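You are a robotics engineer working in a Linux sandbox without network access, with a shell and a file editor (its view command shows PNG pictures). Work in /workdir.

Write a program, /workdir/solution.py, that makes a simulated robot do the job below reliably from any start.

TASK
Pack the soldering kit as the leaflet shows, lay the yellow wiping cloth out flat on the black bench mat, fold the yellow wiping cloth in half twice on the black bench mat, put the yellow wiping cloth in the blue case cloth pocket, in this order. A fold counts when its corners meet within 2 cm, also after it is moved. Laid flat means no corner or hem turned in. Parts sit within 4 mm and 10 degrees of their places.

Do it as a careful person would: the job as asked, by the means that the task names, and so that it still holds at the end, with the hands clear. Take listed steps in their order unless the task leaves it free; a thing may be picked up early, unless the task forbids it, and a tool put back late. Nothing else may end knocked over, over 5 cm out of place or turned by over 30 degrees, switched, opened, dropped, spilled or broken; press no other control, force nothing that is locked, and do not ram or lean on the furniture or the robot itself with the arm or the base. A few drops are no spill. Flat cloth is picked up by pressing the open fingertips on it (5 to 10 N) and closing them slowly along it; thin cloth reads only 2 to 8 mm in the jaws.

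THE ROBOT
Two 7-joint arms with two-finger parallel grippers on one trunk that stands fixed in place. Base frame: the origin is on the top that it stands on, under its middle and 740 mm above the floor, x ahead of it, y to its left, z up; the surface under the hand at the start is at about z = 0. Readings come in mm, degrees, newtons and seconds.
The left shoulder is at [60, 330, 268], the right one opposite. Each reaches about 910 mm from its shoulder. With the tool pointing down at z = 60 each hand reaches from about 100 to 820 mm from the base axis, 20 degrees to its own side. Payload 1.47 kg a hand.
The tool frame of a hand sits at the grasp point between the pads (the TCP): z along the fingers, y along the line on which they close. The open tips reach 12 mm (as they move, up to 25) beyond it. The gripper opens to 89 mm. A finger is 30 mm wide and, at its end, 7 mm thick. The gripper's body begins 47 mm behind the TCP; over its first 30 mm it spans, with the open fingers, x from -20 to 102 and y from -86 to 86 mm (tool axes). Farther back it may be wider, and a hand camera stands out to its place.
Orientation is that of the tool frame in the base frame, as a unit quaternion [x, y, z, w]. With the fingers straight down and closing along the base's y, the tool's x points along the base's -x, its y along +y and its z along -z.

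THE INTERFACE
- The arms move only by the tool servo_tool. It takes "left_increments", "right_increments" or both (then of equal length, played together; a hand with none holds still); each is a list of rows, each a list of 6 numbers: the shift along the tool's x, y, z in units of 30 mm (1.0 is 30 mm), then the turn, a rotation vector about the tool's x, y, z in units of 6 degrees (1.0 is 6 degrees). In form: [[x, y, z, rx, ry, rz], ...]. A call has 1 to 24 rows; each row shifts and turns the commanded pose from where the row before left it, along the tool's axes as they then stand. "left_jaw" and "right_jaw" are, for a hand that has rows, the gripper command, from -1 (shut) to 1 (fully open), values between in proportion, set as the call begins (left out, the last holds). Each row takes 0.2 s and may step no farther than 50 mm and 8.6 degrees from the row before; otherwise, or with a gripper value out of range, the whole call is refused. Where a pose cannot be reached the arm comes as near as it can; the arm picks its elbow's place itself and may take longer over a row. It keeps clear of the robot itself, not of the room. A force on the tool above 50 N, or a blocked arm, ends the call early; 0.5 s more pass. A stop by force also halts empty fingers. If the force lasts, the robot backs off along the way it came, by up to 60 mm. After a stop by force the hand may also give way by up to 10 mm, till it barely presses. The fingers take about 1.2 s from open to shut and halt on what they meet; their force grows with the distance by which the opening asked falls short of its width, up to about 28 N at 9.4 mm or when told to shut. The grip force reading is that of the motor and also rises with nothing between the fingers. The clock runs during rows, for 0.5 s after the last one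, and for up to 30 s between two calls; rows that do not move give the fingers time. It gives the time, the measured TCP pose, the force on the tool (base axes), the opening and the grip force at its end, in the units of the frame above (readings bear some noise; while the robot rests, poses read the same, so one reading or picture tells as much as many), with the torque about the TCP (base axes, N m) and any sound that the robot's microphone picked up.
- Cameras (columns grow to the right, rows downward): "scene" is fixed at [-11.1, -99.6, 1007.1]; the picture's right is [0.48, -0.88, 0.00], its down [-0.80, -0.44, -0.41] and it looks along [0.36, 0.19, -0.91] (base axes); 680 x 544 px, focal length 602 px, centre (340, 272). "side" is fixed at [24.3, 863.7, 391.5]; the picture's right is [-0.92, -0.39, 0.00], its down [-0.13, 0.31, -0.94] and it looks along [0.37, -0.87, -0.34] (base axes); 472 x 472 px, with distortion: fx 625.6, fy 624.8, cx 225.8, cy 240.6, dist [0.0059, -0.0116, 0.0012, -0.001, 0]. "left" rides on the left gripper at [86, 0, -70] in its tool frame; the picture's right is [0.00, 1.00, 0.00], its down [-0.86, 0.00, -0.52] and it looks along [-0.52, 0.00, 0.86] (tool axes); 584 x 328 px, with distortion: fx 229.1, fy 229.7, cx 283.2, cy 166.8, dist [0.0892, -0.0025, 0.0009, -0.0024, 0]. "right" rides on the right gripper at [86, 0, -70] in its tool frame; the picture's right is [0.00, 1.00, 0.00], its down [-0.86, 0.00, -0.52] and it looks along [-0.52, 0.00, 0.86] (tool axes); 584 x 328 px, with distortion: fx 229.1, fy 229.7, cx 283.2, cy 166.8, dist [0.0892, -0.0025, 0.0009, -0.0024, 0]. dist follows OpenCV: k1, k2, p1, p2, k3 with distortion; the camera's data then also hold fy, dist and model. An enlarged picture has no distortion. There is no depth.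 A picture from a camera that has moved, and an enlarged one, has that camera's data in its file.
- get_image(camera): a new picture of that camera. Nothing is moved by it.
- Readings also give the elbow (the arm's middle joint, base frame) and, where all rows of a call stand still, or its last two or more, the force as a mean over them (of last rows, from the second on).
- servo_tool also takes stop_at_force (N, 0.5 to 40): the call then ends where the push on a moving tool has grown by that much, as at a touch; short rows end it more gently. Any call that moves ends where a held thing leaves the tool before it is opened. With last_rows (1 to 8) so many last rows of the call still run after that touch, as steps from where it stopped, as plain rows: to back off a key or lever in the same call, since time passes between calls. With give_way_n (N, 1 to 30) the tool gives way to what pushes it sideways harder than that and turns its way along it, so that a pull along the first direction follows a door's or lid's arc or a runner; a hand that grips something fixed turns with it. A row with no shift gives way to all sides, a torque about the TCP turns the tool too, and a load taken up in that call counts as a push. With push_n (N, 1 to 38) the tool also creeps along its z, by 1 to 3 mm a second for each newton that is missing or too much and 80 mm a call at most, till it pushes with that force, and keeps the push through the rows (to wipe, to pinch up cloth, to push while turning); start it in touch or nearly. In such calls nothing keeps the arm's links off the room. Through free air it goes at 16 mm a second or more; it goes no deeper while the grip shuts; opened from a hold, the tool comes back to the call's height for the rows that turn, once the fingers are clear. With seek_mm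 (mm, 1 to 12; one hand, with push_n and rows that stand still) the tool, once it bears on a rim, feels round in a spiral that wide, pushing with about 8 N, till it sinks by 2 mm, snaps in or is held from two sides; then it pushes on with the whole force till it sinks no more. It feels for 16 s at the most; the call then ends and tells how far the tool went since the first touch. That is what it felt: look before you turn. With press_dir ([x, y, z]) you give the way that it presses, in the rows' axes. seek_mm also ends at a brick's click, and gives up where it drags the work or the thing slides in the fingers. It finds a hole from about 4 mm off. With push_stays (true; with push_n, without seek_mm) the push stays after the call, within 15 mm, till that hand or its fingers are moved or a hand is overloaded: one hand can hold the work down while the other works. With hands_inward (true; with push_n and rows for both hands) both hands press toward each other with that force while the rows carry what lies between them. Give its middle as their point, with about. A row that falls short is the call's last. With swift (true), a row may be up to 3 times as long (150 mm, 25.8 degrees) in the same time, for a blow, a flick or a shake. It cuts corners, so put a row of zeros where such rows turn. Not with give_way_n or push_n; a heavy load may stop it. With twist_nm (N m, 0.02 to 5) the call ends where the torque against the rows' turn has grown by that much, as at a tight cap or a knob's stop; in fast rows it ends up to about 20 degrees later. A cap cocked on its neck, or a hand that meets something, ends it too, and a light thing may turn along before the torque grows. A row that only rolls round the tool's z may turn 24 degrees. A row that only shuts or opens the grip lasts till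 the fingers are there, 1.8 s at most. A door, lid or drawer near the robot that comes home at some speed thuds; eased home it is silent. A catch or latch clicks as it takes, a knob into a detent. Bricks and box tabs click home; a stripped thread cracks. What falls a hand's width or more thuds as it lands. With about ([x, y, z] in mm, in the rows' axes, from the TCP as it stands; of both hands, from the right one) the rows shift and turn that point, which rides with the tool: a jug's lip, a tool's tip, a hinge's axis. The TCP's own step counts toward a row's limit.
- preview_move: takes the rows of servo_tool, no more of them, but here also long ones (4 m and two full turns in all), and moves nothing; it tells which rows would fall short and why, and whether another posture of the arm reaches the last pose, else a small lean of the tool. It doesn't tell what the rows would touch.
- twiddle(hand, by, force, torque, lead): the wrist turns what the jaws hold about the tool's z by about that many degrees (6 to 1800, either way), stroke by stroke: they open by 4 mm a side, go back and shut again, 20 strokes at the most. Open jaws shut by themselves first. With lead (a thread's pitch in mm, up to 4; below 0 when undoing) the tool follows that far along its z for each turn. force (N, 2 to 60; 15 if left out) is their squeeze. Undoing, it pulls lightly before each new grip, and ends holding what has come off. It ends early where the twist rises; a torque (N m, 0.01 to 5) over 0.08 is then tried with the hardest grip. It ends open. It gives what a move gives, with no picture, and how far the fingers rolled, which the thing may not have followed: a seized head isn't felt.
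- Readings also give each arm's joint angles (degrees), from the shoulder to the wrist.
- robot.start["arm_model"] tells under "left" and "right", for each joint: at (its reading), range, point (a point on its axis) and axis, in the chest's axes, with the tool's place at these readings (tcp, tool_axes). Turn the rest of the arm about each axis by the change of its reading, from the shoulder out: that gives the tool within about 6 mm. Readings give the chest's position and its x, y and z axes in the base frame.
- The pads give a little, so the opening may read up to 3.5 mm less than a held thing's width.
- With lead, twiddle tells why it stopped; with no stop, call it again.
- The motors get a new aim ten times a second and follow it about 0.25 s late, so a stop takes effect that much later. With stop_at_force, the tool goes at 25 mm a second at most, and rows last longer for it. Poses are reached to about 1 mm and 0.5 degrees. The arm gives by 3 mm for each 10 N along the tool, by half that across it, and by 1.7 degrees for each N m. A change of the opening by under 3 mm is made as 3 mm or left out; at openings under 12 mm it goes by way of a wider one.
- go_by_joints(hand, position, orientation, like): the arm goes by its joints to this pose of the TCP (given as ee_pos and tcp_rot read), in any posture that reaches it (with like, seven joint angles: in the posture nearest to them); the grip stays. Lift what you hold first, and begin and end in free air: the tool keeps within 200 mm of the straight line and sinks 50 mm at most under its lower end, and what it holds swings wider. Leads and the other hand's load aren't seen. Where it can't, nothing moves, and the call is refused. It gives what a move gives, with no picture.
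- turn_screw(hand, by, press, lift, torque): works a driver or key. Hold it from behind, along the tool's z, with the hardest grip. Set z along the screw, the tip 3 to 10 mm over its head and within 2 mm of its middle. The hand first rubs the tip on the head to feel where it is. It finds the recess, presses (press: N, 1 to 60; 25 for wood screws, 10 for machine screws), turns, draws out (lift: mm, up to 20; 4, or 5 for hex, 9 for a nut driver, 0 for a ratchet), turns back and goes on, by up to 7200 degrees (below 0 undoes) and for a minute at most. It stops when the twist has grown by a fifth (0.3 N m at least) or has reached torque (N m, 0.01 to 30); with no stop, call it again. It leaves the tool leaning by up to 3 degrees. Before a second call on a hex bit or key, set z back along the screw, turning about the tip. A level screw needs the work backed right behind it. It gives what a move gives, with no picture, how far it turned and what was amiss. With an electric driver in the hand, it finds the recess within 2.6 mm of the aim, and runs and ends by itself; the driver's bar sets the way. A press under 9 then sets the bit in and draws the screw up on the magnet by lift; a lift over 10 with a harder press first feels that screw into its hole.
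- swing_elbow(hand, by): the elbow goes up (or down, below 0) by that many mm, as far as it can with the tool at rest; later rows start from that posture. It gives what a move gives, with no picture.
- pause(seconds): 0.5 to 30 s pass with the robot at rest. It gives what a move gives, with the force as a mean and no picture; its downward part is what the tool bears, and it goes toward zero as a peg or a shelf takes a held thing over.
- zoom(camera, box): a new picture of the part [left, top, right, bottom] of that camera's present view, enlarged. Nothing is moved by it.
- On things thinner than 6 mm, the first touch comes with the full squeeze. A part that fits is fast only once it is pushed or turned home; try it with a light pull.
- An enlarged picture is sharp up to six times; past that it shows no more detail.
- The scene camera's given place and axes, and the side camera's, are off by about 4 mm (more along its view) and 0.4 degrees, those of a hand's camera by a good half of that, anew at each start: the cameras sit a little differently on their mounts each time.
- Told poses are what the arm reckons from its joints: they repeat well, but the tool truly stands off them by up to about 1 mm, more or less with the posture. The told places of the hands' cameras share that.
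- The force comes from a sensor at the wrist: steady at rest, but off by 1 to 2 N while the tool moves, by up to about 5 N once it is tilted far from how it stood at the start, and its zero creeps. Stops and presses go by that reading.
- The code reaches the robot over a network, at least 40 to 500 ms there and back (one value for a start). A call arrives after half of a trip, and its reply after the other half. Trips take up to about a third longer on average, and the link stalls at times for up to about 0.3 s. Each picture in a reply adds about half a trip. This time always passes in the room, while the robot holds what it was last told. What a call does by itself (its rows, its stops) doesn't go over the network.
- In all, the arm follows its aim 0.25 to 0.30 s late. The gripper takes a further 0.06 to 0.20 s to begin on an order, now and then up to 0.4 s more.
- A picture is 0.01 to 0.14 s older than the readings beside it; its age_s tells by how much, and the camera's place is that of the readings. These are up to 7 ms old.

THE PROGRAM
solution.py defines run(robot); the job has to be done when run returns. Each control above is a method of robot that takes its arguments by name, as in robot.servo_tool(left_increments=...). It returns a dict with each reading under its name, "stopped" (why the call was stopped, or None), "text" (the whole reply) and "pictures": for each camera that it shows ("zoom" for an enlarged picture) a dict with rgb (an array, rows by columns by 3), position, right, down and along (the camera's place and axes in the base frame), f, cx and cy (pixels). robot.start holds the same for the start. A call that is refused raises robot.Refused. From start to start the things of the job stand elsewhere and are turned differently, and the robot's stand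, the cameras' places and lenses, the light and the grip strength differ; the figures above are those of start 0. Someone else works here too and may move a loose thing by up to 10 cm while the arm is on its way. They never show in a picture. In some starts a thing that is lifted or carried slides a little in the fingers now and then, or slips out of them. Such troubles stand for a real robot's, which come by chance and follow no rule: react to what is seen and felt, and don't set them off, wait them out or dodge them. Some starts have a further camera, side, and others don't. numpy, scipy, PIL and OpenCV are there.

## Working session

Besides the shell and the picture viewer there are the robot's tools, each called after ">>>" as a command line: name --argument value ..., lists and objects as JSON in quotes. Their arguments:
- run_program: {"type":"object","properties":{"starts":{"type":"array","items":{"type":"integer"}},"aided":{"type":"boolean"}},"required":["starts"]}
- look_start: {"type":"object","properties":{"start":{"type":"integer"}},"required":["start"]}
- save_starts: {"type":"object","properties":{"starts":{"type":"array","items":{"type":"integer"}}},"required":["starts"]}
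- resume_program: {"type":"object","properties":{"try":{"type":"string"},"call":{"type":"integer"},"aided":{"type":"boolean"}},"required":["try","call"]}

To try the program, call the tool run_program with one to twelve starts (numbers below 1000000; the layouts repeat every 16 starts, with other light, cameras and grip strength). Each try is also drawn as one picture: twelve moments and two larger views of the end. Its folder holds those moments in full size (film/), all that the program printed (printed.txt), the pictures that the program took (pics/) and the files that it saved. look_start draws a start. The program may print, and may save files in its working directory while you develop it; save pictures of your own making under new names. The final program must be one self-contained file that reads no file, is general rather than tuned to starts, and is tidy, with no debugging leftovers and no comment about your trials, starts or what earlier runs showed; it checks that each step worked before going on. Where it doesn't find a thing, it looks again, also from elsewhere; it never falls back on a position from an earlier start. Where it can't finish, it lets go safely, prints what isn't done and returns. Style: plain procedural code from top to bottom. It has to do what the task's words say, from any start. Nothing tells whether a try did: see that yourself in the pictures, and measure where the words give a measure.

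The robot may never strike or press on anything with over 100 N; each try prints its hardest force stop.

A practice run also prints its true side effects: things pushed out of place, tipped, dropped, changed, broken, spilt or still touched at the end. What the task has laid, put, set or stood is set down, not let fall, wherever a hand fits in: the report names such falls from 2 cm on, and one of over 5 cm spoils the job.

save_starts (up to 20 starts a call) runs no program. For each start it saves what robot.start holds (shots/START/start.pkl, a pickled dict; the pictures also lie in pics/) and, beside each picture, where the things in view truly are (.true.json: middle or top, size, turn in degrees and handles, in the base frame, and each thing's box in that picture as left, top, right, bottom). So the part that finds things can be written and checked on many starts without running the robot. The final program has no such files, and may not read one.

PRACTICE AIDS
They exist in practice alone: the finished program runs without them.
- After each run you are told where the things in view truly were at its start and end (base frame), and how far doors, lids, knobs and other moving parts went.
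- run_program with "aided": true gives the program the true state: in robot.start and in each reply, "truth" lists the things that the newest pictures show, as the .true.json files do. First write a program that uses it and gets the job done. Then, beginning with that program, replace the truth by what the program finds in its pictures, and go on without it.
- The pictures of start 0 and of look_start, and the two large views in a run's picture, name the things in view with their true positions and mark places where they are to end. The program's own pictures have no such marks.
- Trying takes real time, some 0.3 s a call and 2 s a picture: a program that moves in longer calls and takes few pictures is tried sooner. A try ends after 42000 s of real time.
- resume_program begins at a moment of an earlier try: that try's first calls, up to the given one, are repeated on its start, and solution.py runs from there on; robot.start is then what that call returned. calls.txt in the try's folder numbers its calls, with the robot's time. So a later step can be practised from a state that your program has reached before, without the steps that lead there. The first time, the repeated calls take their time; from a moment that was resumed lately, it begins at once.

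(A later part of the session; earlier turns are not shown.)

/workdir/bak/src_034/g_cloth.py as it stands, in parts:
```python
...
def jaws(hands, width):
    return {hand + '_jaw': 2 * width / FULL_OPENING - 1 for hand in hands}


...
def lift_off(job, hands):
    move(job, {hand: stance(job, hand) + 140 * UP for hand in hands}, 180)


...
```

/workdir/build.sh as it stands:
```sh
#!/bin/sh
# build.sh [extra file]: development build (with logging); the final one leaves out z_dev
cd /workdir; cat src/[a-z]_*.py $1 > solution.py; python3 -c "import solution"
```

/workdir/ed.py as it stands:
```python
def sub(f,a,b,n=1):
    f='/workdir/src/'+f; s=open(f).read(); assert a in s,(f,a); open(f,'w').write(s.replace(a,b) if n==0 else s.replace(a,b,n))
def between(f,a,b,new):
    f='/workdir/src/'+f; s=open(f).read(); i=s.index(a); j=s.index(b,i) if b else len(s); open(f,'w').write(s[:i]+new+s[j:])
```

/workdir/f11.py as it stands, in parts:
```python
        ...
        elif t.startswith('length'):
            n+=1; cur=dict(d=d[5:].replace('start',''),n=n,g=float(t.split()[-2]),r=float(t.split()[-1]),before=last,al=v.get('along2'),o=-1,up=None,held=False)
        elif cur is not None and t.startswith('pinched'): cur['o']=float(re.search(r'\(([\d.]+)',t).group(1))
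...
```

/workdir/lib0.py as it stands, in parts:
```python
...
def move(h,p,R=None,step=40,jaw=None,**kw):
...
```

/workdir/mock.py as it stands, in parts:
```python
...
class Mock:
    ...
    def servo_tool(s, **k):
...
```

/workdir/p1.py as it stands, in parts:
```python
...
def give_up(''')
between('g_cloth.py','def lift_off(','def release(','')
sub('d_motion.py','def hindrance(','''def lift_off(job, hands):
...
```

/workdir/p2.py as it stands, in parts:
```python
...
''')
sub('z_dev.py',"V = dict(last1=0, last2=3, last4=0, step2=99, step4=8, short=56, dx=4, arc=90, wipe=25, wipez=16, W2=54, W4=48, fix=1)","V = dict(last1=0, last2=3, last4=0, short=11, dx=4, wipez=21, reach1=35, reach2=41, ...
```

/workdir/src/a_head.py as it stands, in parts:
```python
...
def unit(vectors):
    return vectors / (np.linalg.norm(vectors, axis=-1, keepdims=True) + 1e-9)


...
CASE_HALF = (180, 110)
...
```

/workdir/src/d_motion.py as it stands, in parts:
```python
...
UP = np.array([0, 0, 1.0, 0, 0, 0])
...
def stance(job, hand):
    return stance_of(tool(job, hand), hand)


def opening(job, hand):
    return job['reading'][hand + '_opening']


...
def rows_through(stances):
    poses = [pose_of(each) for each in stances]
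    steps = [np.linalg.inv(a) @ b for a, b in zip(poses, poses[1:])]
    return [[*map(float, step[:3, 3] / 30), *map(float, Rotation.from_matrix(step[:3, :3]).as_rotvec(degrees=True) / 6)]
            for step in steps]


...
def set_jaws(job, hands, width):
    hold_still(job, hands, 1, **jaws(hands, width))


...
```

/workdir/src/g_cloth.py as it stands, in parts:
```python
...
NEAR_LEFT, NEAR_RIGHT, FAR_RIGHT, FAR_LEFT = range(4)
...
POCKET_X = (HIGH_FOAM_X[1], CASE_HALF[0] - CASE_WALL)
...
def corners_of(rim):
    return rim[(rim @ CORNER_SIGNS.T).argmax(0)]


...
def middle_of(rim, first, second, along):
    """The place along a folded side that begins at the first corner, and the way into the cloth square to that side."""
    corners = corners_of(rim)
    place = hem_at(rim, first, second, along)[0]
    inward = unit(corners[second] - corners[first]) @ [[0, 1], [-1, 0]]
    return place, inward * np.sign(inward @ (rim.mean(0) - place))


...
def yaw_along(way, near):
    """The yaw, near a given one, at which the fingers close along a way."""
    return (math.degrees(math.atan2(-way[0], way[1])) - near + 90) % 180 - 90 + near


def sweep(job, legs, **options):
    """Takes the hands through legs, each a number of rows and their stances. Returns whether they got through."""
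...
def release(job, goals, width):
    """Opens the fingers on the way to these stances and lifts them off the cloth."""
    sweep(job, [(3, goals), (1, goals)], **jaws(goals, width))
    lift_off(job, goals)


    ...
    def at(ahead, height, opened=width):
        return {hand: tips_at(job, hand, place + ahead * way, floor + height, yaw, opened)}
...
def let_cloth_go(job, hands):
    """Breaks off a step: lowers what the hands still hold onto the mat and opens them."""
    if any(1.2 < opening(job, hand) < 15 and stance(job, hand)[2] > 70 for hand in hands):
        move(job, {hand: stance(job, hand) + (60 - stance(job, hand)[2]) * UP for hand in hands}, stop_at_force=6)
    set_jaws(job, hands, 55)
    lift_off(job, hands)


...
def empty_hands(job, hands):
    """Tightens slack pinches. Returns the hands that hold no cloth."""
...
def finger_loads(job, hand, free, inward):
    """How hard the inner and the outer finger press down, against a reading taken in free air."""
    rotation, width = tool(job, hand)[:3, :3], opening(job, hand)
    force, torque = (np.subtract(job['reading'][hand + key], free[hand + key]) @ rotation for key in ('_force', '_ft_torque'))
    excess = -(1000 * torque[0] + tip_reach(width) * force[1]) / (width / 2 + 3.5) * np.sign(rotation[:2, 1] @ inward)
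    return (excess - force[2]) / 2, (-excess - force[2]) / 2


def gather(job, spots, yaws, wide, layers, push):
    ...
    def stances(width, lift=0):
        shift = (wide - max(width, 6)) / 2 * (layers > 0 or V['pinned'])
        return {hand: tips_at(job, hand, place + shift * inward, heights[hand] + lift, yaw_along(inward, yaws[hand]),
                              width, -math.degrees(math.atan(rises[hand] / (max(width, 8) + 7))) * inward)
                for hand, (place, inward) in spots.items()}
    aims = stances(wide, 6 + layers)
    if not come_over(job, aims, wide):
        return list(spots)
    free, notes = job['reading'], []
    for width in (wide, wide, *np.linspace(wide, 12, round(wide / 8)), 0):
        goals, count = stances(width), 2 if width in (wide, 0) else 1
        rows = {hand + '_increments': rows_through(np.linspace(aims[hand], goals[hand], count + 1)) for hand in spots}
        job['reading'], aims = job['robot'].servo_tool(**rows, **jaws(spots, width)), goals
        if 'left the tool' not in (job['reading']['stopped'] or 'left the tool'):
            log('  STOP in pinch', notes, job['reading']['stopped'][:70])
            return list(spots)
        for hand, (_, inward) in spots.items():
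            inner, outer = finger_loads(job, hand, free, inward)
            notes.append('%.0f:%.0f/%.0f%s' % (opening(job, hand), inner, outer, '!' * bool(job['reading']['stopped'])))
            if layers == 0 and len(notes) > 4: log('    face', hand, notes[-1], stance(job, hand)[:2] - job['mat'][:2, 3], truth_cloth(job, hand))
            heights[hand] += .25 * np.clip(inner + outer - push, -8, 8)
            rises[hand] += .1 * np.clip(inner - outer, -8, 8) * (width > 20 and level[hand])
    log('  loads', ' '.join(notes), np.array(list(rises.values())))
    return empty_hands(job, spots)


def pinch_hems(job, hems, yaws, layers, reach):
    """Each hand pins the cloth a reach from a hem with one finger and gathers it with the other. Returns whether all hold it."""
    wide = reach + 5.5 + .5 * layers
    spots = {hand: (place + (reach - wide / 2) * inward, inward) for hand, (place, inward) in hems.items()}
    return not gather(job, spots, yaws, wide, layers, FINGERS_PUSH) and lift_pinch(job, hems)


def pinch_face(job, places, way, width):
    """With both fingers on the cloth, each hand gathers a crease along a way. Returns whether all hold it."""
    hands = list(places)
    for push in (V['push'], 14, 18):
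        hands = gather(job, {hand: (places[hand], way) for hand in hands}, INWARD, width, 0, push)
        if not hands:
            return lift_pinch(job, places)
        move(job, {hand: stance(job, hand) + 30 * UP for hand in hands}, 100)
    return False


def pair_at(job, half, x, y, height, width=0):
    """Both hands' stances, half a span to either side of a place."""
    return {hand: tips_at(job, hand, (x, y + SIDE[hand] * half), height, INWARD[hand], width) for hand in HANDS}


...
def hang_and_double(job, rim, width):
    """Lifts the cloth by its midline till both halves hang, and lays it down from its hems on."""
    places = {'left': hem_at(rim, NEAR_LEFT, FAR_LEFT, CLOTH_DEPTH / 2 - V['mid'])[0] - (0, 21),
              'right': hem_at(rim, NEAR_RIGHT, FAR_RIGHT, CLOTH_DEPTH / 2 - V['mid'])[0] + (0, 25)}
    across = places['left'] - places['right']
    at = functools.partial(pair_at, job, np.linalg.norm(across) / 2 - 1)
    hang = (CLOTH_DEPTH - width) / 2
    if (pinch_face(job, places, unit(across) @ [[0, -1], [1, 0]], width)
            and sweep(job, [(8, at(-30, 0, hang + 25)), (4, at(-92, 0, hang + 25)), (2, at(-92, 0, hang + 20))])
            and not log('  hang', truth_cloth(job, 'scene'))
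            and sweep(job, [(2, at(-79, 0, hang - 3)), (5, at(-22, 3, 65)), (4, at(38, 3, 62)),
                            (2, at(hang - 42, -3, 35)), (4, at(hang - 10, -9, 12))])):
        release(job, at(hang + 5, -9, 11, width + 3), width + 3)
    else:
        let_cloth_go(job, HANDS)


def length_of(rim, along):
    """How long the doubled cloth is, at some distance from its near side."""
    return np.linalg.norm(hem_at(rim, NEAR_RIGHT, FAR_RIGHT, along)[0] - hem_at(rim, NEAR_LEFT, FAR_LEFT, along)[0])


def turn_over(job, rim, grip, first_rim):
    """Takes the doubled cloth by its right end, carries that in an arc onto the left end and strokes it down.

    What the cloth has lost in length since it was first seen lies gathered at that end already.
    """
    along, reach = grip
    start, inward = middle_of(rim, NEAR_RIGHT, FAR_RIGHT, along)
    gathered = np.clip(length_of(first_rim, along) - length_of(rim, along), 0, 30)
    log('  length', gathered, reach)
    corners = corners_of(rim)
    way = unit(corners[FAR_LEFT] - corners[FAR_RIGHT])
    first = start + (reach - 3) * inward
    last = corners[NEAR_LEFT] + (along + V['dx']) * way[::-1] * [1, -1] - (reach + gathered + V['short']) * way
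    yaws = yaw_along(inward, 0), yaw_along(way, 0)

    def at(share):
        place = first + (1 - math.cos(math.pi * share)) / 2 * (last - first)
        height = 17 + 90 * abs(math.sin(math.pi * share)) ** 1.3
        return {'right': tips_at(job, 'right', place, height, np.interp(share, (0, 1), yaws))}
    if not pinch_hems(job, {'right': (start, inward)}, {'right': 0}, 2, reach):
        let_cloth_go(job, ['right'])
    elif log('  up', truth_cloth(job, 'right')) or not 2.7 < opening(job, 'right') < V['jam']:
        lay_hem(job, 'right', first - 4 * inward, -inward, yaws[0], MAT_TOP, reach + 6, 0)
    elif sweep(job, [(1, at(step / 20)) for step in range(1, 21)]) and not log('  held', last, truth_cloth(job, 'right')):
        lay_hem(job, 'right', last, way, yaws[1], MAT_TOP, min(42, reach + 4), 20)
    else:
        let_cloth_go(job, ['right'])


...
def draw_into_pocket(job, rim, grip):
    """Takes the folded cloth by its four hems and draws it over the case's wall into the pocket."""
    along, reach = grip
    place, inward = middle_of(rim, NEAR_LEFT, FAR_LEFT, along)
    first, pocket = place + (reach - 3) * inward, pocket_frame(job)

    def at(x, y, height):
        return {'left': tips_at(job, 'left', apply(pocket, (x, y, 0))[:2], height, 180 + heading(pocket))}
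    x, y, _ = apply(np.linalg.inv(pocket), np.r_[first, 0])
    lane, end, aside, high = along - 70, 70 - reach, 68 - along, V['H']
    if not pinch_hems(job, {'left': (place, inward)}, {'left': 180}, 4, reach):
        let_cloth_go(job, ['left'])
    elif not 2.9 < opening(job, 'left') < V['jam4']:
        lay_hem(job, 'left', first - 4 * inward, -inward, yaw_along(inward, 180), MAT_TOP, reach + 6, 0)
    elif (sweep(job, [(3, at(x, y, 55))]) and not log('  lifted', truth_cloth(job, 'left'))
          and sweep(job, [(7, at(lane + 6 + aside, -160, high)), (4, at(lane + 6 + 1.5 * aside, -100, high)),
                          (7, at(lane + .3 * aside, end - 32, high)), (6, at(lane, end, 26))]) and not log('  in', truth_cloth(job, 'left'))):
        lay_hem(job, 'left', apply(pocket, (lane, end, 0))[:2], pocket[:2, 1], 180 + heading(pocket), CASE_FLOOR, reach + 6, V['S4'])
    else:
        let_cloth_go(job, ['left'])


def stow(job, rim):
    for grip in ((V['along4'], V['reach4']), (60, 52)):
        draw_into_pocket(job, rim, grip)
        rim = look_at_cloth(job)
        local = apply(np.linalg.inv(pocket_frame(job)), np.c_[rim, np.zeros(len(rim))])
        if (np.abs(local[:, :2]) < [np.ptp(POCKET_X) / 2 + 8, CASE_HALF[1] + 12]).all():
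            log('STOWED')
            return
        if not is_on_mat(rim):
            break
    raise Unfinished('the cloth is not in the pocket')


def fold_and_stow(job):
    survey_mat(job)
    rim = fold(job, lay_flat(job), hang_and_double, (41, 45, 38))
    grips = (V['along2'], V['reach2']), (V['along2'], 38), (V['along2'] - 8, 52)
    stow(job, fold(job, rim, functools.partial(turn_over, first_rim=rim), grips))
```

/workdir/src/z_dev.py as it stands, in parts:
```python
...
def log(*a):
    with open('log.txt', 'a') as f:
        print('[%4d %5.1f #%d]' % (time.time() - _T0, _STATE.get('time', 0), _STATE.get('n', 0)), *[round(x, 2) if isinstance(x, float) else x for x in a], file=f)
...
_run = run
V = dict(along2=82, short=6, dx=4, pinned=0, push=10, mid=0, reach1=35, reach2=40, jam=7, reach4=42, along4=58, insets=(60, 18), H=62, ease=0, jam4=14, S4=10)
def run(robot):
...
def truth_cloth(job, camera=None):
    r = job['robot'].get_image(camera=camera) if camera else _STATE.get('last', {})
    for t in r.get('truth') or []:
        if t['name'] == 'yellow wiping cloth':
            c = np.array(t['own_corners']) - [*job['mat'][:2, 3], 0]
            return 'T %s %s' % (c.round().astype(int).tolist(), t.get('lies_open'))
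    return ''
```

```bash
cd /workdir; sed -i "s/al=v.get('along2')/al=v.get('along2') or 60/" f11.py; python3 f11.py 052 054 055 056
```

```text
054_3118 n1 al100 r40 g0 B-C  18 -11 z 5/13 o 5.5 up z6/17 C-B  90 -71 z 9/10 B-A 19 -1
055_3434 n1 al86 r37 g0 B-C  15  -7 z 5/16 o 6.4 up z5/16 C-B  74 -46 z12/16 B-A 18 3
054_3201 n1 al100 r45 g0 B-C  16  -5 z 5/14 o 4.5 up z6/17 C-B  97 -64 z 5/15 B-A 21 17
055_3452 n1 al80 r40 g0 B-C  20  -5 z 7/12 o 4.9 up z19/19 C-B -23 -11 z12/ 7 B-A 28 9
054_3155 n1 al86 r45 g0 B-C  -2  -4 z 5/ 4 o 7.5 up z3/3 
055_3297 n1 al86 r37 g0 B-C  14  -4 z 8/13 o 5.5 up z11/16 C-B -14 -12 z 9/12 B-A 23 12
054_3183 n1 al100 r40 g0 B-C  -2   0 z 7/ 5 o 5.2 up z22/18 C-B   3  -8 z 7/10 B-A 8 -4
052_2917 n1 al60 r36 g0 B-C  -9   1 z 4/ 3 o 4.8 up z15/9 C-B  11 -12 z14/21 B-A 0 -1
055_3315 n1 al80 r40 g0 B-C  17   1 z 6/13 o 4.5 up z12/18 C-B -21  -4 z18/10 B-A 6 -4
052_2939 n1 al60 r36 g0 B-C  -1   2 z 7/ 6 o 5.6 up z35/8 C-B   0 -11 z11/17 B-A 2 2
052_2989 n1 al60 r36 g0 B-C  -2   3 z 5/ 3 o 5.9 up z31/4 C-B   2 -12 z 8/23 B-A 1 -2
054_3083 n1 al100 r45 g0 B-C  -3   3 z 7/ 5 o 3.2 up z5/3 C-B  22 -36 z31/34 B-A 84 -46
054_3141 n1 al100 r45 g0 B-C  -2   3 z 9/ 7 o11.2 up z3/3 
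056_3553 n1 al82 r40 g0 B-C  21   4 z 6/14 o 6.0 up z20/19 C-B -23  -4 z14/ 8 B-A 33 0
052_3010 n1 al60 r36 g0 B-C  -3   5 z 4/ 3 o 3.2 up z37/13 C-B   2 -11 z15/31 B-A -1 -12
052_2959 n1 al60 r36 g0 B-C  -2   6 z 6/ 5 o 5.2 up z44/3 C-B   0  -6 z 6/18 B-A 4 -5
055_3400 n1 al80 r37 g0 B-C  -4   6 z12/ 9 o 5.5 up z21/15 C-B   7  -6 z 7/11 B-A 0 2
052_2880 n1 al60 r36 g0 B-C  -2   7 z 6/ 5 o 8.8 up z55/5 
052_2968 n1 al60 r36 g0 B-C  -4   7 z 7/ 9 o 3.1 up z39/11 C-B   2  -4 z 7/15 B-A 0 -1
052_3031 n1 al60 r36 g0 B-C  -2   7 z 5/ 3 o 8.8 up z43/3 
052_3066 n1 al60 r36 g0 B-C  -3   7 z 5/ 3 o 3.2 up z41/13 C-B   1  -5 z 9/18 B-A 4 -2
054_3220 n1 al92 r45 g0 B-C  -4   7 z10/ 8 o-1.0  
055_3332 n1 al80 r37 g0 B-C  -3   7 z11/ 9 o 9.6 up z18/16 
055_3366 n1 al86 r37 g0 B-C  -5   7 z 5/ 5 o 9.6 up z9/8 
055_3383 n1 al80 r40 g0 B-C  -6   7 z10/ 5 o 5.6 up z22/17 C-B   8  -6 z 9/12 B-A -2 -1
055_3417 n1 al86 r40 g0 B-C  -4   7 z14/ 9 o 4.8 up z20/17 C-B   3  -6 z 6/11 B-A -2 1
052_3006 n1 al60 r36 g0 B-C  -2   8 z10/ 8 o10.5 up z51/20 
054_3101 n1 al86 r45 g0 B-C  -2   8 z 8/ 7 o 4.8 up z26/19 C-B   3  -5 z 8/ 9 B-A 0 -13
054_3192 n1 al92 r40 g0 B-C  -2   8 z 7/ 6 o 4.8 up z32/13 C-B   4  -3 z 7/ 8 B-A -2 -6
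054_3238 n1 al108 r45 g0 B-C  -3   8 z10/ 8 o11.7 up z4/3 
055_3266 n1 al80 r37 g0 B-C  -3   8 z12/10 o 4.8 up z34/19 C-B  -1  -5 z 3/11 B-A 14 4
054_3260 n1 al92 r40 g0 B-C  -2   9 z 7/ 5 o 5.3 up z44/10 C-B   6  -5 z 8/17 B-A 5 -9
055_3349 n1 al86 r40 g0 B-C  -5   9 z11/ 6 o 3.2 up z24/14 C-B   9   3 z 5/ 7 B-A -7 -4
056_3626 n1 al82 r40 g0 B-C  -2   9 z 9/ 7 o 9.9 up z36/17 
055_3280 n1 al86 r40 g0 B-C  -5  10 z11/ 7 o 4.4 up z21/15 C-B   4  -3 z 5/10 B-A 8 9
056_3536 n1 al82 r40 g0 B-C  -2  10 z10/ 8 o 9.6 up z35/16 
056_3644 n1 al82 r40 g0 B-C  -3  10 z 9/ 8 o-1.0  
052_2899 n1 al60 r36 g0 B-C  -3  11 z11/ 9 o 3.2 up z40/16 C-B   3  -2 z 7/17 B-A 4 4
056_3483 n1 al82 r40 g0 B-C  -1  11 z 9/ 8 o 9.9 up z38/20 
056_3501 n1 al82 r40 g0 B-C  -2  12 z10/ 8 o 9.9 up z19/16 
056_3518 n1 al82 r40 g0 B-C  -2  12 z 9/ 6 o 5.1 up z15/12 C-B  -1  -7 z 6/15 B-A 17 6
052_3049 n1 al60 r36 g0 B-C  -3  13 z11/ 9 o 5.5 up z12/6 C-B  -1  -7 z 8/18 B-A 2 -8
056_3458 n1 al82 r40 g0 B-C  -3  13 z10/ 8 o10.4 up z41/18 
056_3589 n1 al82 r40 g0 B-C  -2  14 z 9/ 6 o 5.2 up z29/24 C-B   3  -6 z 6/10 B-A 11 3
056_3571 n1 al82 r40 g0 B-C  -2  16 z11/ 9 o 8.3 up z41/14 
056_3535 n1 al82 r40 g0 B-C -22  17 z 4/ 4 o 3.3 up z38/11 C-B  25  -4 z 5/21 B-A 6 3
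056_3608 n1 al82 r40 g0 B-C  -2  17 z13/11 o 9.0 up z45/18 
054_3220 n2 al92 r38 g12 B-C   3 -15 z 6/ 6 o 2.9 up z28/9 C-B  28 -66 z 6/26 B-A 76 -59
054_3155 n2 al86 r38 g8 B-C   1 -11 z 4/ 3 o 3.3 up z3/3 C-B   1 -19 z 4/ 8 B-A -8 -5
056_3644 n2 al82 r38 g1 B-C   2  -7 z 7/ 6 o 2.4 up z27/11 
056_3644 n3 al82 r52 g9 B-C   5  -6 z 7/ 7 o 3.5 up z28/16 C-B  -6 -15 z 7/10 B-A 21 3
054_3141 n2 al100 r38 g9 B-C  -9  -1 z 4/ 3 o 4.0 up z4/3 C-B   2 -11 z 7/ 9 B-A -7 -6
052_2880 n2 al60 r36 g5 B-C   0   2 z13/ 3 o 3.1 up z27/3 C-B  -3  -9 z 6/12 B-A 1 -4
052_3031 n3 al60 r44 g7 B-C   2   2 z 6/ 3 o 4.0 up z50/30 C-B   0 -13 z 6/24 B-A 4 1
056_3571 n2 al82 r38 g4 B-C   4   2 z 9/ 9 o 9.6 up z45/16 
056_3571 n3 al82 r52 g8 B-C   3   2 z11/10 o 5.7 up z34/17 C-B  -9 -98 z 4/18 B-A 25 7
052_3031 n2 al60 r36 g4 B-C  -1   3 z10/ 3 o10.4 up z23/3 
055_3332 n2 al80 r38 g6 B-C  -1   3 z10/ 9 o 3.2 up z21/18 C-B  -3 -14 z 5/ 7 B-A -2 9
055_3366 n2 al86 r38 g6 B-C  -4   4 z 3/ 3 o 4.3 up z4/4 C-B   6  -5 z 9/ 9 B-A -8 1
054_3238 n2 al108 r38 g9 B-C  -6   5 z 4/ 3 o 5.1 up z5/3 C-B   6  -8 z15/12 B-A 76 -106
052_3006 n2 al60 r36 g7 B-C  -3   6 z11/ 6 o 3.2 up z26/16 C-B  15 -45 z28/11 B-A 58 -78
056_3626 n2 al82 r38 g10 B-C  -2   7 z 8/ 5 o 3.7 up z26/10 C-B   1 -15 z 8/16 B-A 5 0
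056_3483 n2 al82 r38 g8 B-C  -1   8 z 7/ 5 o 3.5 up z18/15 C-B  -6 -12 z 7/12 B-A 9 2
056_3501 n2 al82 r38 g9 B-C   0   8 z 7/ 6 o 8.4 up z28/17 
056_3501 n3 al82 r52 g12 B-C  -1   8 z 8/ 7 o 3.7 up z55/35 C-B  45 -36 z 6/57 B-A 14 -2
056_3536 n2 al82 r38 g11 B-C   0   8 z 8/ 7 o 4.0 up z30/24 C-B  -3 -10 z 6/10 B-A 7 -3
056_3458 n2 al82 r38 g8 B-C  -2  10 z 8/ 7 o 4.4 up z21/20 C-B   7  -9 z 6/14 B-A 5 -5
056_3608 n2 al82 r38 g10 B-C  -1  12 z10/ 9 o 4.5 up z27/19 C-B   1  -5 z 6/14 B-A 6 -2
```

```bash
cd /workdir; for s in 3518 3458 3483 3589; do grep " cloth " runs/056_start$s/log.txt | tail -1 | cut -c1-170; done; ls runs/056_start3518/pics | tail -5; cat t70.py; cat mock.py | head -80
```

```text
[4879 912.4 #458] NOT DONE the cloth is not in the pocket
[4258 714.4 #475] cloth [[36, 399], [26, 234], [169, 234], [180, 400]] 0.253 T [[34, 399, 8], [44, 400, 16], [38, 394, 21], [51, 394, 5]] 0.26
[3779 619.7 #423] cloth [[57, 407], [36, 239], [179, 237], [190, 402]] 0.253 T [[54, 399, 5], [54, 403, 17], [46, 391, 14], [60, 398, 5]] 0.25
[3360 563.2 #394] cloth [[41, 399], [45, 232], [186, 241], [186, 405]] 0.251 T [[38, 400, 6], [50, 400, 9], [49, 396, 22], [43, 398, 5]] 0.26
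492_left.png
502_scene.json
502_scene.png
503_zoom.json
503_zoom.png
# last scene zooms of runs: t70.py RUN index(-1 last) starts
import sys,glob,os,json,cv2,numpy as np
run,idx=sys.argv[1],int(sys.argv[2]); ims=[]
for s in sys.argv[3:]:
    d='runs/%s_start%s'%(run,s)
    pics=sorted(glob.glob(d+'/pics/*.png'),key=lambda f:int(os.path.basename(f).split('_')[0]))
    z=[b for a,b in zip(pics,pics[1:]) if a.endswith('scene.png') and b.endswith('zoom.png')]
    im=cv2.imread(z[idx]); im=cv2.resize(im,(480,384),interpolation=cv2.INTER_AREA); cv2.putText(im,s,(3,14),0,.5,(255,255,255),1); ims.append(im)
while len(ims)%3: ims.append(0*ims[0])
cv2.imwrite('v/m.png',np.vstack([np.hstack(ims[i:i+3]) for i in range(0,len(ims),3)]))
"""Dry run of solution.py against a kinematic stand-in (start pictures only)."""
import pickle, sys, os, json, glob, numpy as np
from scipy.spatial.transform import Rotation as R
class Mock:
    class Refused(Exception): pass
    def __init__(s, n):
        s.start = pickle.load(open('/workdir/shots/%d/start.pkl' % n, 'rb'))
        d = json.load(open(glob.glob('/workdir/shots/%d/pics/*scene*.true.json' % n)[0]))
        s.start['truth'] = d if isinstance(d, list) else d['things']
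        s.r = dict(s.start); s.r['stopped'] = None
    def reply(s, **k): return {**s.r, 'text': '', **k}
    def servo_tool(s, **k):
        lens = {len(k[h + '_increments']) for h in ('left', 'right') if h + '_increments' in k}
        assert len(lens) == 1 and 1 <= max(lens) <= 24, lens
        for h in ('left', 'right'):
            p, q = np.array(s.r[h + '_ee_pos'], float), R.from_quat(s.r[h + '_tcp_rot'])
            for row in k.get(h + '_increments', []):
                row = np.array(row)
                if np.linalg.norm(row[:3]) * 30 > 50 or np.linalg.norm(row[3:]) * 6 > 8.6: raise s.Refused('row too long %s' % row)
                p = p + q.apply(row[:3] * 30); q = q * R.from_rotvec(row[3:] * 6, degrees=True)
            s.r[h + '_ee_pos'], s.r[h + '_tcp_rot'] = p.tolist(), q.as_quat().tolist()
            if h + '_jaw' in k:
                w = (k[h + '_jaw'] + 1) * 44.5
                s.r[h + '_opening'] = w + 11 if 21.9 < s.r[h + '_opening'] - w < 25.1 and w > 5 else max(w, 3.0)
        s.r['time'] += .5 + .2 * max(lens)
        return s.reply()
    def get_image(s, camera): return s.reply()
    def zoom(s, camera, box): return s.reply(pictures={'zoom': s.start['pictures'][camera]})
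    def pause(s, seconds): return s.reply()
    def preview_move(s, **k): return s.reply()
    def go_by_joints(s, **k): return s.reply()
for n in map(int, sys.argv[1:]):
    d = '/tmp/mock/x_start%d' % n; os.makedirs(d, exist_ok=True); os.chdir(d)
    for f in glob.glob('*.txt'): os.remove(f)
    g = {}; exec(compile(open('/workdir/solution.py').read(), 'solution.py', 'exec'), g)
    rims = pickle.load(open('/workdir/v/rims.pkl', 'rb')); look = g['look_at_cloth']
    last = [None]
    def fake(job):
        look(job)
        if sys._getframe(1).f_code.co_name in ('stiffen_corner', 'smooth_out') or not rims: return last[0]
        last[0] = rims.pop(0); return last[0]
    g['look_at_cloth'] = fake
    for f, r in (('is_packed', True),): g[f] = lambda *a, f=g[f], r=r: (f(*a), r)[1]
    g['track_case'] = lambda job, *a, f=g['track_case']: (f(job, *a), job['case'])[1]
    take = g['take']; g['take'] = lambda job, c, a=None: (take(job, c, a), take(job, 'scene'))[1]
    g['calibrate'] = lambda *a: None
    m = Mock(n % 16); g['run'](m); print(n, 'ok, sim', round(m.r['time']))
```

```bash
cd /workdir; tail -8 runs/056_start3518/log.txt | cut -c1-260; python3 t70.py 056 -2 3458 3483 3518 3536 3589 3626
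```

```text
[4548 884.0 #443]   loads 50:2/1 50:4/3 50:4/4 43:4/4 34:5/3 28:5/5 19:9/-1 13:8/1 7:10/2 [3.8]
[4548 884.0 #443]   shut 0 [(7.0, 18.8)]
[4590 886.0 #444]   pinched 0 [(3.9, 27.8)]
[4629 887.7 #446]   lifted T [[0, 141, 79], [8, 136, 91], [1, 126, 88], [10, 148, 65]] 0.22
[4757 894.2 #448]   in T [[55, 379, 50], [60, 370, 62], [54, 360, 59], [64, 384, 35]] 0.23
[4757 894.2 #448]   stroke 10
[4879 912.4 #458] cloth [[45, 401], [42, 238], [189, 244], [210, 407]] 0.260 T [[44, 401, 5], [58, 405, 9], [53, 399, 12], [50, 390, 5]] 0.27
[4879 912.4 #458] NOT DONE the cloth is not in the pocket
```

View /workdir/v/m.png

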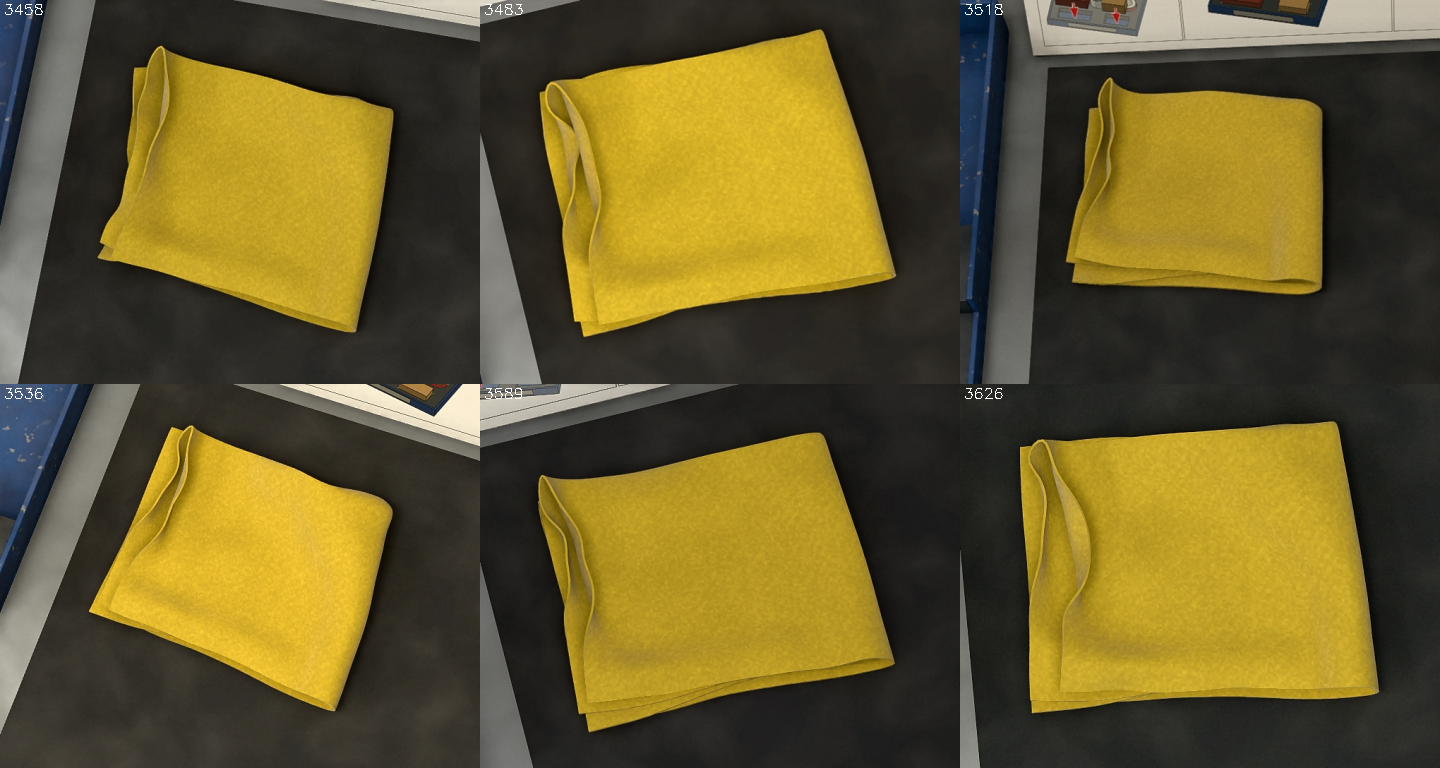

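```bash
cd /workdir
cat > /tmp/p.py <<'P'
from ed import *
f='g_cloth.py'
between(f,"    free, notes = job['reading'], []","def pinch_hems(", '''    free, notes = job['reading'], []
    widths = [wide, wide, *np.linspace(wide, 12, round(wide / 8)), 0]
    if layers == 2 and V['ratchet']:
        widths = [wide, wide, wide, 39, 32, 26, 31, 24, 19, 25, 18, 12, 0]
    again = [24, 18, 12, 0] * (layers == 2)
    while widths:
        width = widths.pop(0)
        goals, count = stances(width), 2 if width in (wide, 0) else 1
        rows = {hand + '_increments': rows_through(np.linspace(aims[hand], goals[hand], count + 1)) for hand in spots}
        job['reading'], aims = job['robot'].servo_tool(**rows, **jaws(spots, width)), goals
        if 'left the tool' not in (job['reading']['stopped'] or 'left the tool'):
            log('  STOP in pinch', width, notes, job['reading']['stopped'][:70])
            if width > 20:
                return list(spots)
            aims = {hand: stance(job, hand) for hand in spots}
            heights = {hand: height + 2 for hand, height in heights.items()}
            continue
        for hand, (_, inward) in spots.items():
            inner, outer = finger_loads(job, hand, free, inward)
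            notes.append('%.0f:%.0f/%.0f%s' % (opening(job, hand), inner, outer, '!' * bool(job['reading']['stopped'])))
            if layers == 0 and width == 0: log('    face', hand, stance(job, hand)[:2] - job['mat'][:2, 3], truth_cloth(job, hand))
            heights[hand] += .25 * np.clip(inner + outer - push, -8, 8)
            rises[hand] += .1 * np.clip(inner - outer, -8, 8) * (width > 20 and level[hand])
        if width == 0 and any(opening(job, hand) > V['jam'] for hand in spots) and again:
            log('  unjam', opening(job, 'right'))
            widths, again = again, []
    log('  loads', ' '.join(notes), np.array(list(rises.values())))
    return empty_hands(job, spots)


''')
sub(f,"for push in (V['push'], 14, 18):","for push in (V['push'], 18, 20):")
sub(f,'''    set_jaws(job, hands, 55)
    lift_off(job, hands)''','''    move(job, {hand: stance(job, hand) + 4 * UP for hand in hands})
    set_jaws(job, hands, 55)
    lift_off(job, hands)''')
sub(f,'''            and sweep(job, [(2, at(-79, 0, hang - 3)), (5, at(-22, 3, 65)), (4, at(38, 3, 62)),
                            (2, at(hang - 42, -3, 35)), (4, at(hang - 10, -9, 12))])):
        release(job, at(hang + 5, -9, 11, width + 3), width + 3)''','''            and sweep(job, [(2, at(-79, 0, hang - 3)), (5, at(-22, 3, 65)), (4, at(38, 3, 62)),
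                            (2, at(hang - 42, -3, 35)), (4, at(hang - 10, -9, 12))])):
        release(job, at(hang + 5, -9, 11, width + 3), width + 3)''')
sub(f,"at = functools.partial(pair_at, job, np.linalg.norm(across) / 2 - 1)","at = lambda x, y, *rest: pair_at(job, np.linalg.norm(across) / 2 - 1, x + V['x1'], y + V['y1'], *rest)")
between(f,"    along, reach = grip\n    start, inward = middle_of(rim, NEAR_RIGHT","    yaws = yaw_along(inward, 0)", '''    along, reach = grip
    s = V['side']
    (near_from, far_from), (near_to, far_to) = ((NEAR_RIGHT, FAR_RIGHT), (NEAR_LEFT, FAR_LEFT))[::s]
    start, inward = middle_of(rim, near_from, far_from, along)
    gathered = np.clip(length_of(first_rim, along) - length_of(rim, along), 0, 30)
    log('  length', gathered, reach)
    corners = corners_of(rim)
    way = unit(corners[far_to] - corners[far_from])
    first = start + (reach - 3) * inward
    last = corners[near_to] + (along + V['dx']) * way[::-1] * [s, -s] - (reach + gathered + V['short']) * way
''')
sub(f,"lane, end, aside, high = along - 70, 70 - reach, 68 - along, V['H']","lane, end, aside, high = along - 76, 70 - reach, 68 - along, V['H']\n    run_up = [(5, at(lane + 12, y + 110, 55))] * (y < -280)")
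sub(f,"and sweep(job, [(7, at(lane + 6 + aside, -160, high)), (4, at(lane + 6 + 1.5 * aside, -100, high)),","and sweep(job, [*run_up, (7 - 3 * len(run_up), at(lane + 6 + aside, -160, high)), (4, at(lane + 6 + 1.5 * aside, -100, high)),")
sub(f,"if (np.abs(local[:, :2]) < [np.ptp(POCKET_X) / 2 + 8, CASE_HALF[1] + 12]).all():","if (np.abs(local[:, :2]) < [np.ptp(POCKET_X) / 2 + 16, CASE_HALF[1] + 12]).all():")
sub(f,"for grip in ((V['along4'], V['reach4']), (60, 52)):","for grip in ((V['along4'], V['reach4']), (60, 44)):")
sub(f,"(V['along2'], 38), (V['along2'] - 8, 52)","(V['along2'], 38), (V['along2'] - 8, 40)")
sub('z_dev.py',"V = dict(along2=82, short=6, dx=4, pinned=0, push=10,","V = dict(side=1, ratchet=0, x1=0, y1=0, along2=82, short=6, dx=0, pinned=0, push=15,")
P
cat ed.py; python3 - <<'P'
exec(open('/tmp/p.py').read())
P
cat > /tmp/e.py <<'P'
_B = dict(side=-1, short=9, along4=68, x1=12, S4=20)
_A = dict(side=1, ratchet=1, y1=4, along4=58)
VARIANTS = [dict(_B, reach4=36), dict(_B, reach4=43), _A, dict(_B, reach4=43, reach2=37), dict(_B, reach4=36, along2=74), _A]
P
./build.sh /tmp/e.py && python3 mock.py 14 3534 3566; tail -12 /tmp/mock/x_start14/log.txt | cut -c1-200; sed -n '/^def gather/,/^def pinch_face/p' src/g_cloth.py | tail -30
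```

```text
def sub(f,a,b,n=1):
    f='/workdir/src/'+f; s=open(f).read(); assert a in s,(f,a); open(f,'w').write(s.replace(a,b) if n==0 else s.replace(a,b,n))
def between(f,a,b,new):
    f='/workdir/src/'+f; s=open(f).read(); i=s.index(a); j=s.index(b,i) if b else len(s); open(f,'w').write(s[:i]+new+s[j:])
14 ok, sim 545
3534 ok, sim 545
3566 ok, sim 545
    ~~~~~~~~~~~~~^^^^^
  File "solution.py", line 1880, in fold_and_stow
    stow(job, fold(job, rim, functools.partial(turn_over, first_rim=rim), grips))
    ~~~~^^^^^^^^^^^^^^^^^^^^^^^^^^^^^^^^^^^^^^^^^^^^^^^^^^^^^^^^^^^^^^^^^^^^^^^^^
  File "solution.py", line 1865, in stow
    draw_into_pocket(job, rim, grip)
    ~~~~~~~~~~~~~~~~^^^^^^^^^^^^^^^^
  File "solution.py", line 1850, in draw_into_pocket
    run_up = [(5, at(lane + 12, y + 110, 55))] * (y < -280)
             ~~~~~~~~~~~~~~~~~~~~~~~~~~~~~~~~~~^~~~~~~~~~~~
TypeError: can't multiply sequence by non-int of type 'numpy.bool'

        rows = {hand + '_increments': rows_through(np.linspace(aims[hand], goals[hand], count + 1)) for hand in spots}
        job['reading'], aims = job['robot'].servo_tool(**rows, **jaws(spots, width)), goals
        if 'left the tool' not in (job['reading']['stopped'] or 'left the tool'):
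            log('  STOP in pinch', width, notes, job['reading']['stopped'][:70])
            if width > 20:
                return list(spots)
            aims = {hand: stance(job, hand) for hand in spots}
            heights = {hand: height + 2 for hand, height in heights.items()}
            continue
        for hand, (_, inward) in spots.items():
            inner, outer = finger_loads(job, hand, free, inward)
            notes.append('%.0f:%.0f/%.0f%s' % (opening(job, hand), inner, outer, '!' * bool(job['reading']['stopped'])))
            if layers == 0 and width == 0: log('    face', hand, stance(job, hand)[:2] - job['mat'][:2, 3], truth_cloth(job, hand))
            heights[hand] += .25 * np.clip(inner + outer - push, -8, 8)
            rises[hand] += .1 * np.clip(inner - outer, -8, 8) * (width > 20 and level[hand])
        if width == 0 and any(opening(job, hand) > V['jam'] for hand in spots) and again:
            log('  unjam', opening(job, 'right'))
            widths, again = again, []
    log('  loads', ' '.join(notes), np.array(list(rises.values())))
    return empty_hands(job, spots)


def pinch_hems(job, hems, yaws, layers, reach):
    """Each hand pins the cloth a reach from a hem with one finger and gathers it with the other. Returns whether all hold it."""
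    wide = reach + 5.5 + .5 * layers
    spots = {hand: (place + (reach - wide / 2) * inward, inward) for hand, (place, inward) in hems.items()}
    return not gather(job, spots, yaws, wide, layers, FINGERS_PUSH) and lift_pinch(job, hems)


def pinch_face(job, places, way, width):
```

```bash
cd /workdir; sed -i "s/\* (y < -280)/* int(y < -280)/" src/g_cloth.py; sed -i 's/x1=12/x1=8/' /tmp/e.py; ./build.sh /tmp/e.py && python3 mock.py 14 3534 3566; for n in 14 3534 3566; do head -1 /tmp/mock/x_start$n/log.txt | cut -c1-100; tail -4 /tmp/mock/x_start$n/log.txt | cut -c1-200; done; python3 -c "
L=[12,3,5,11,15,8,0,2,7,9,13,6]
print([3648+16*k+l for k,l in enumerate(L)])"
```

```text
Not done: the cloth is not in the pocket
14 ok, sim 584
Not done: the cloth is not in the pocket
3534 ok, sim 584
Not done: the cloth is not in the pocket
3566 ok, sim 584
[   0   0.0 #0] V {'side': -1, 'ratchet': 0, 'x1': 8, 'y1': 0, 'along2': 82, 'short': 9, 'dx': 0, 'p
[  26 583.9 #640] cloth [[-103, -130], [-130, -319], [139, -350], [103, -140]] 0.488 T [[-112, -140, 16], [-135, -324, 1], [137, -354, 1], [148, -125, 3]] 0.64
[  26 583.9 #640] NOT DONE the cloth is not in the pocket
[  26 583.9 #640]   rewinding left [52.4, -32.6, -18.2, 125.2, -9.7, 86.2, -142.4]
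[  26 583.9 #641]   rewinding right [47.5, -19.4, -11.0, 120.8, -3.7, 78.3, -142.1]
[   0   0.0 #0] V {'side': -1, 'ratchet': 0, 'x1': 8, 'y1': 0, 'along2': 74, 'short': 9, 'dx': 0, 'p
[  24 583.9 #640] cloth [[-103, -130], [-130, -319], [139, -350], [103, -140]] 0.488 T [[-112, -140, 16], [-135, -324, 1], [137, -354, 1], [148, -125, 3]] 0.64
[  24 583.9 #640] NOT DONE the cloth is not in the pocket
[  24 583.9 #640]   rewinding left [52.4, -32.6, -18.2, 125.2, -9.7, 86.2, -142.4]
[  24 583.9 #641]   rewinding right [47.5, -19.4, -11.0, 120.8, -3.7, 78.3, -142.1]
[   0   0.0 #0] V {'side': -1, 'ratchet': 0, 'x1': 8, 'y1': 0, 'along2': 82, 'short': 9, 'dx': 0, 'p
[  25 583.9 #640] cloth [[-103, -130], [-130, -319], [139, -350], [103, -140]] 0.488 T [[-112, -140, 16], [-135, -324, 1], [137, -354, 1], [148, -125, 3]] 0.64
[  25 583.9 #640] NOT DONE the cloth is not in the pocket
[  25 583.9 #640]   rewinding left [52.4, -32.6, -18.2, 125.2, -9.7, 86.2, -142.4]
[  25 583.9 #641]   rewinding right [47.5, -19.4, -11.0, 120.8, -3.7, 78.3, -142.1]
[3660, 3667, 3685, 3707, 3727, 3736, 3744, 3762, 3783, 3801, 3821, 3830]
```

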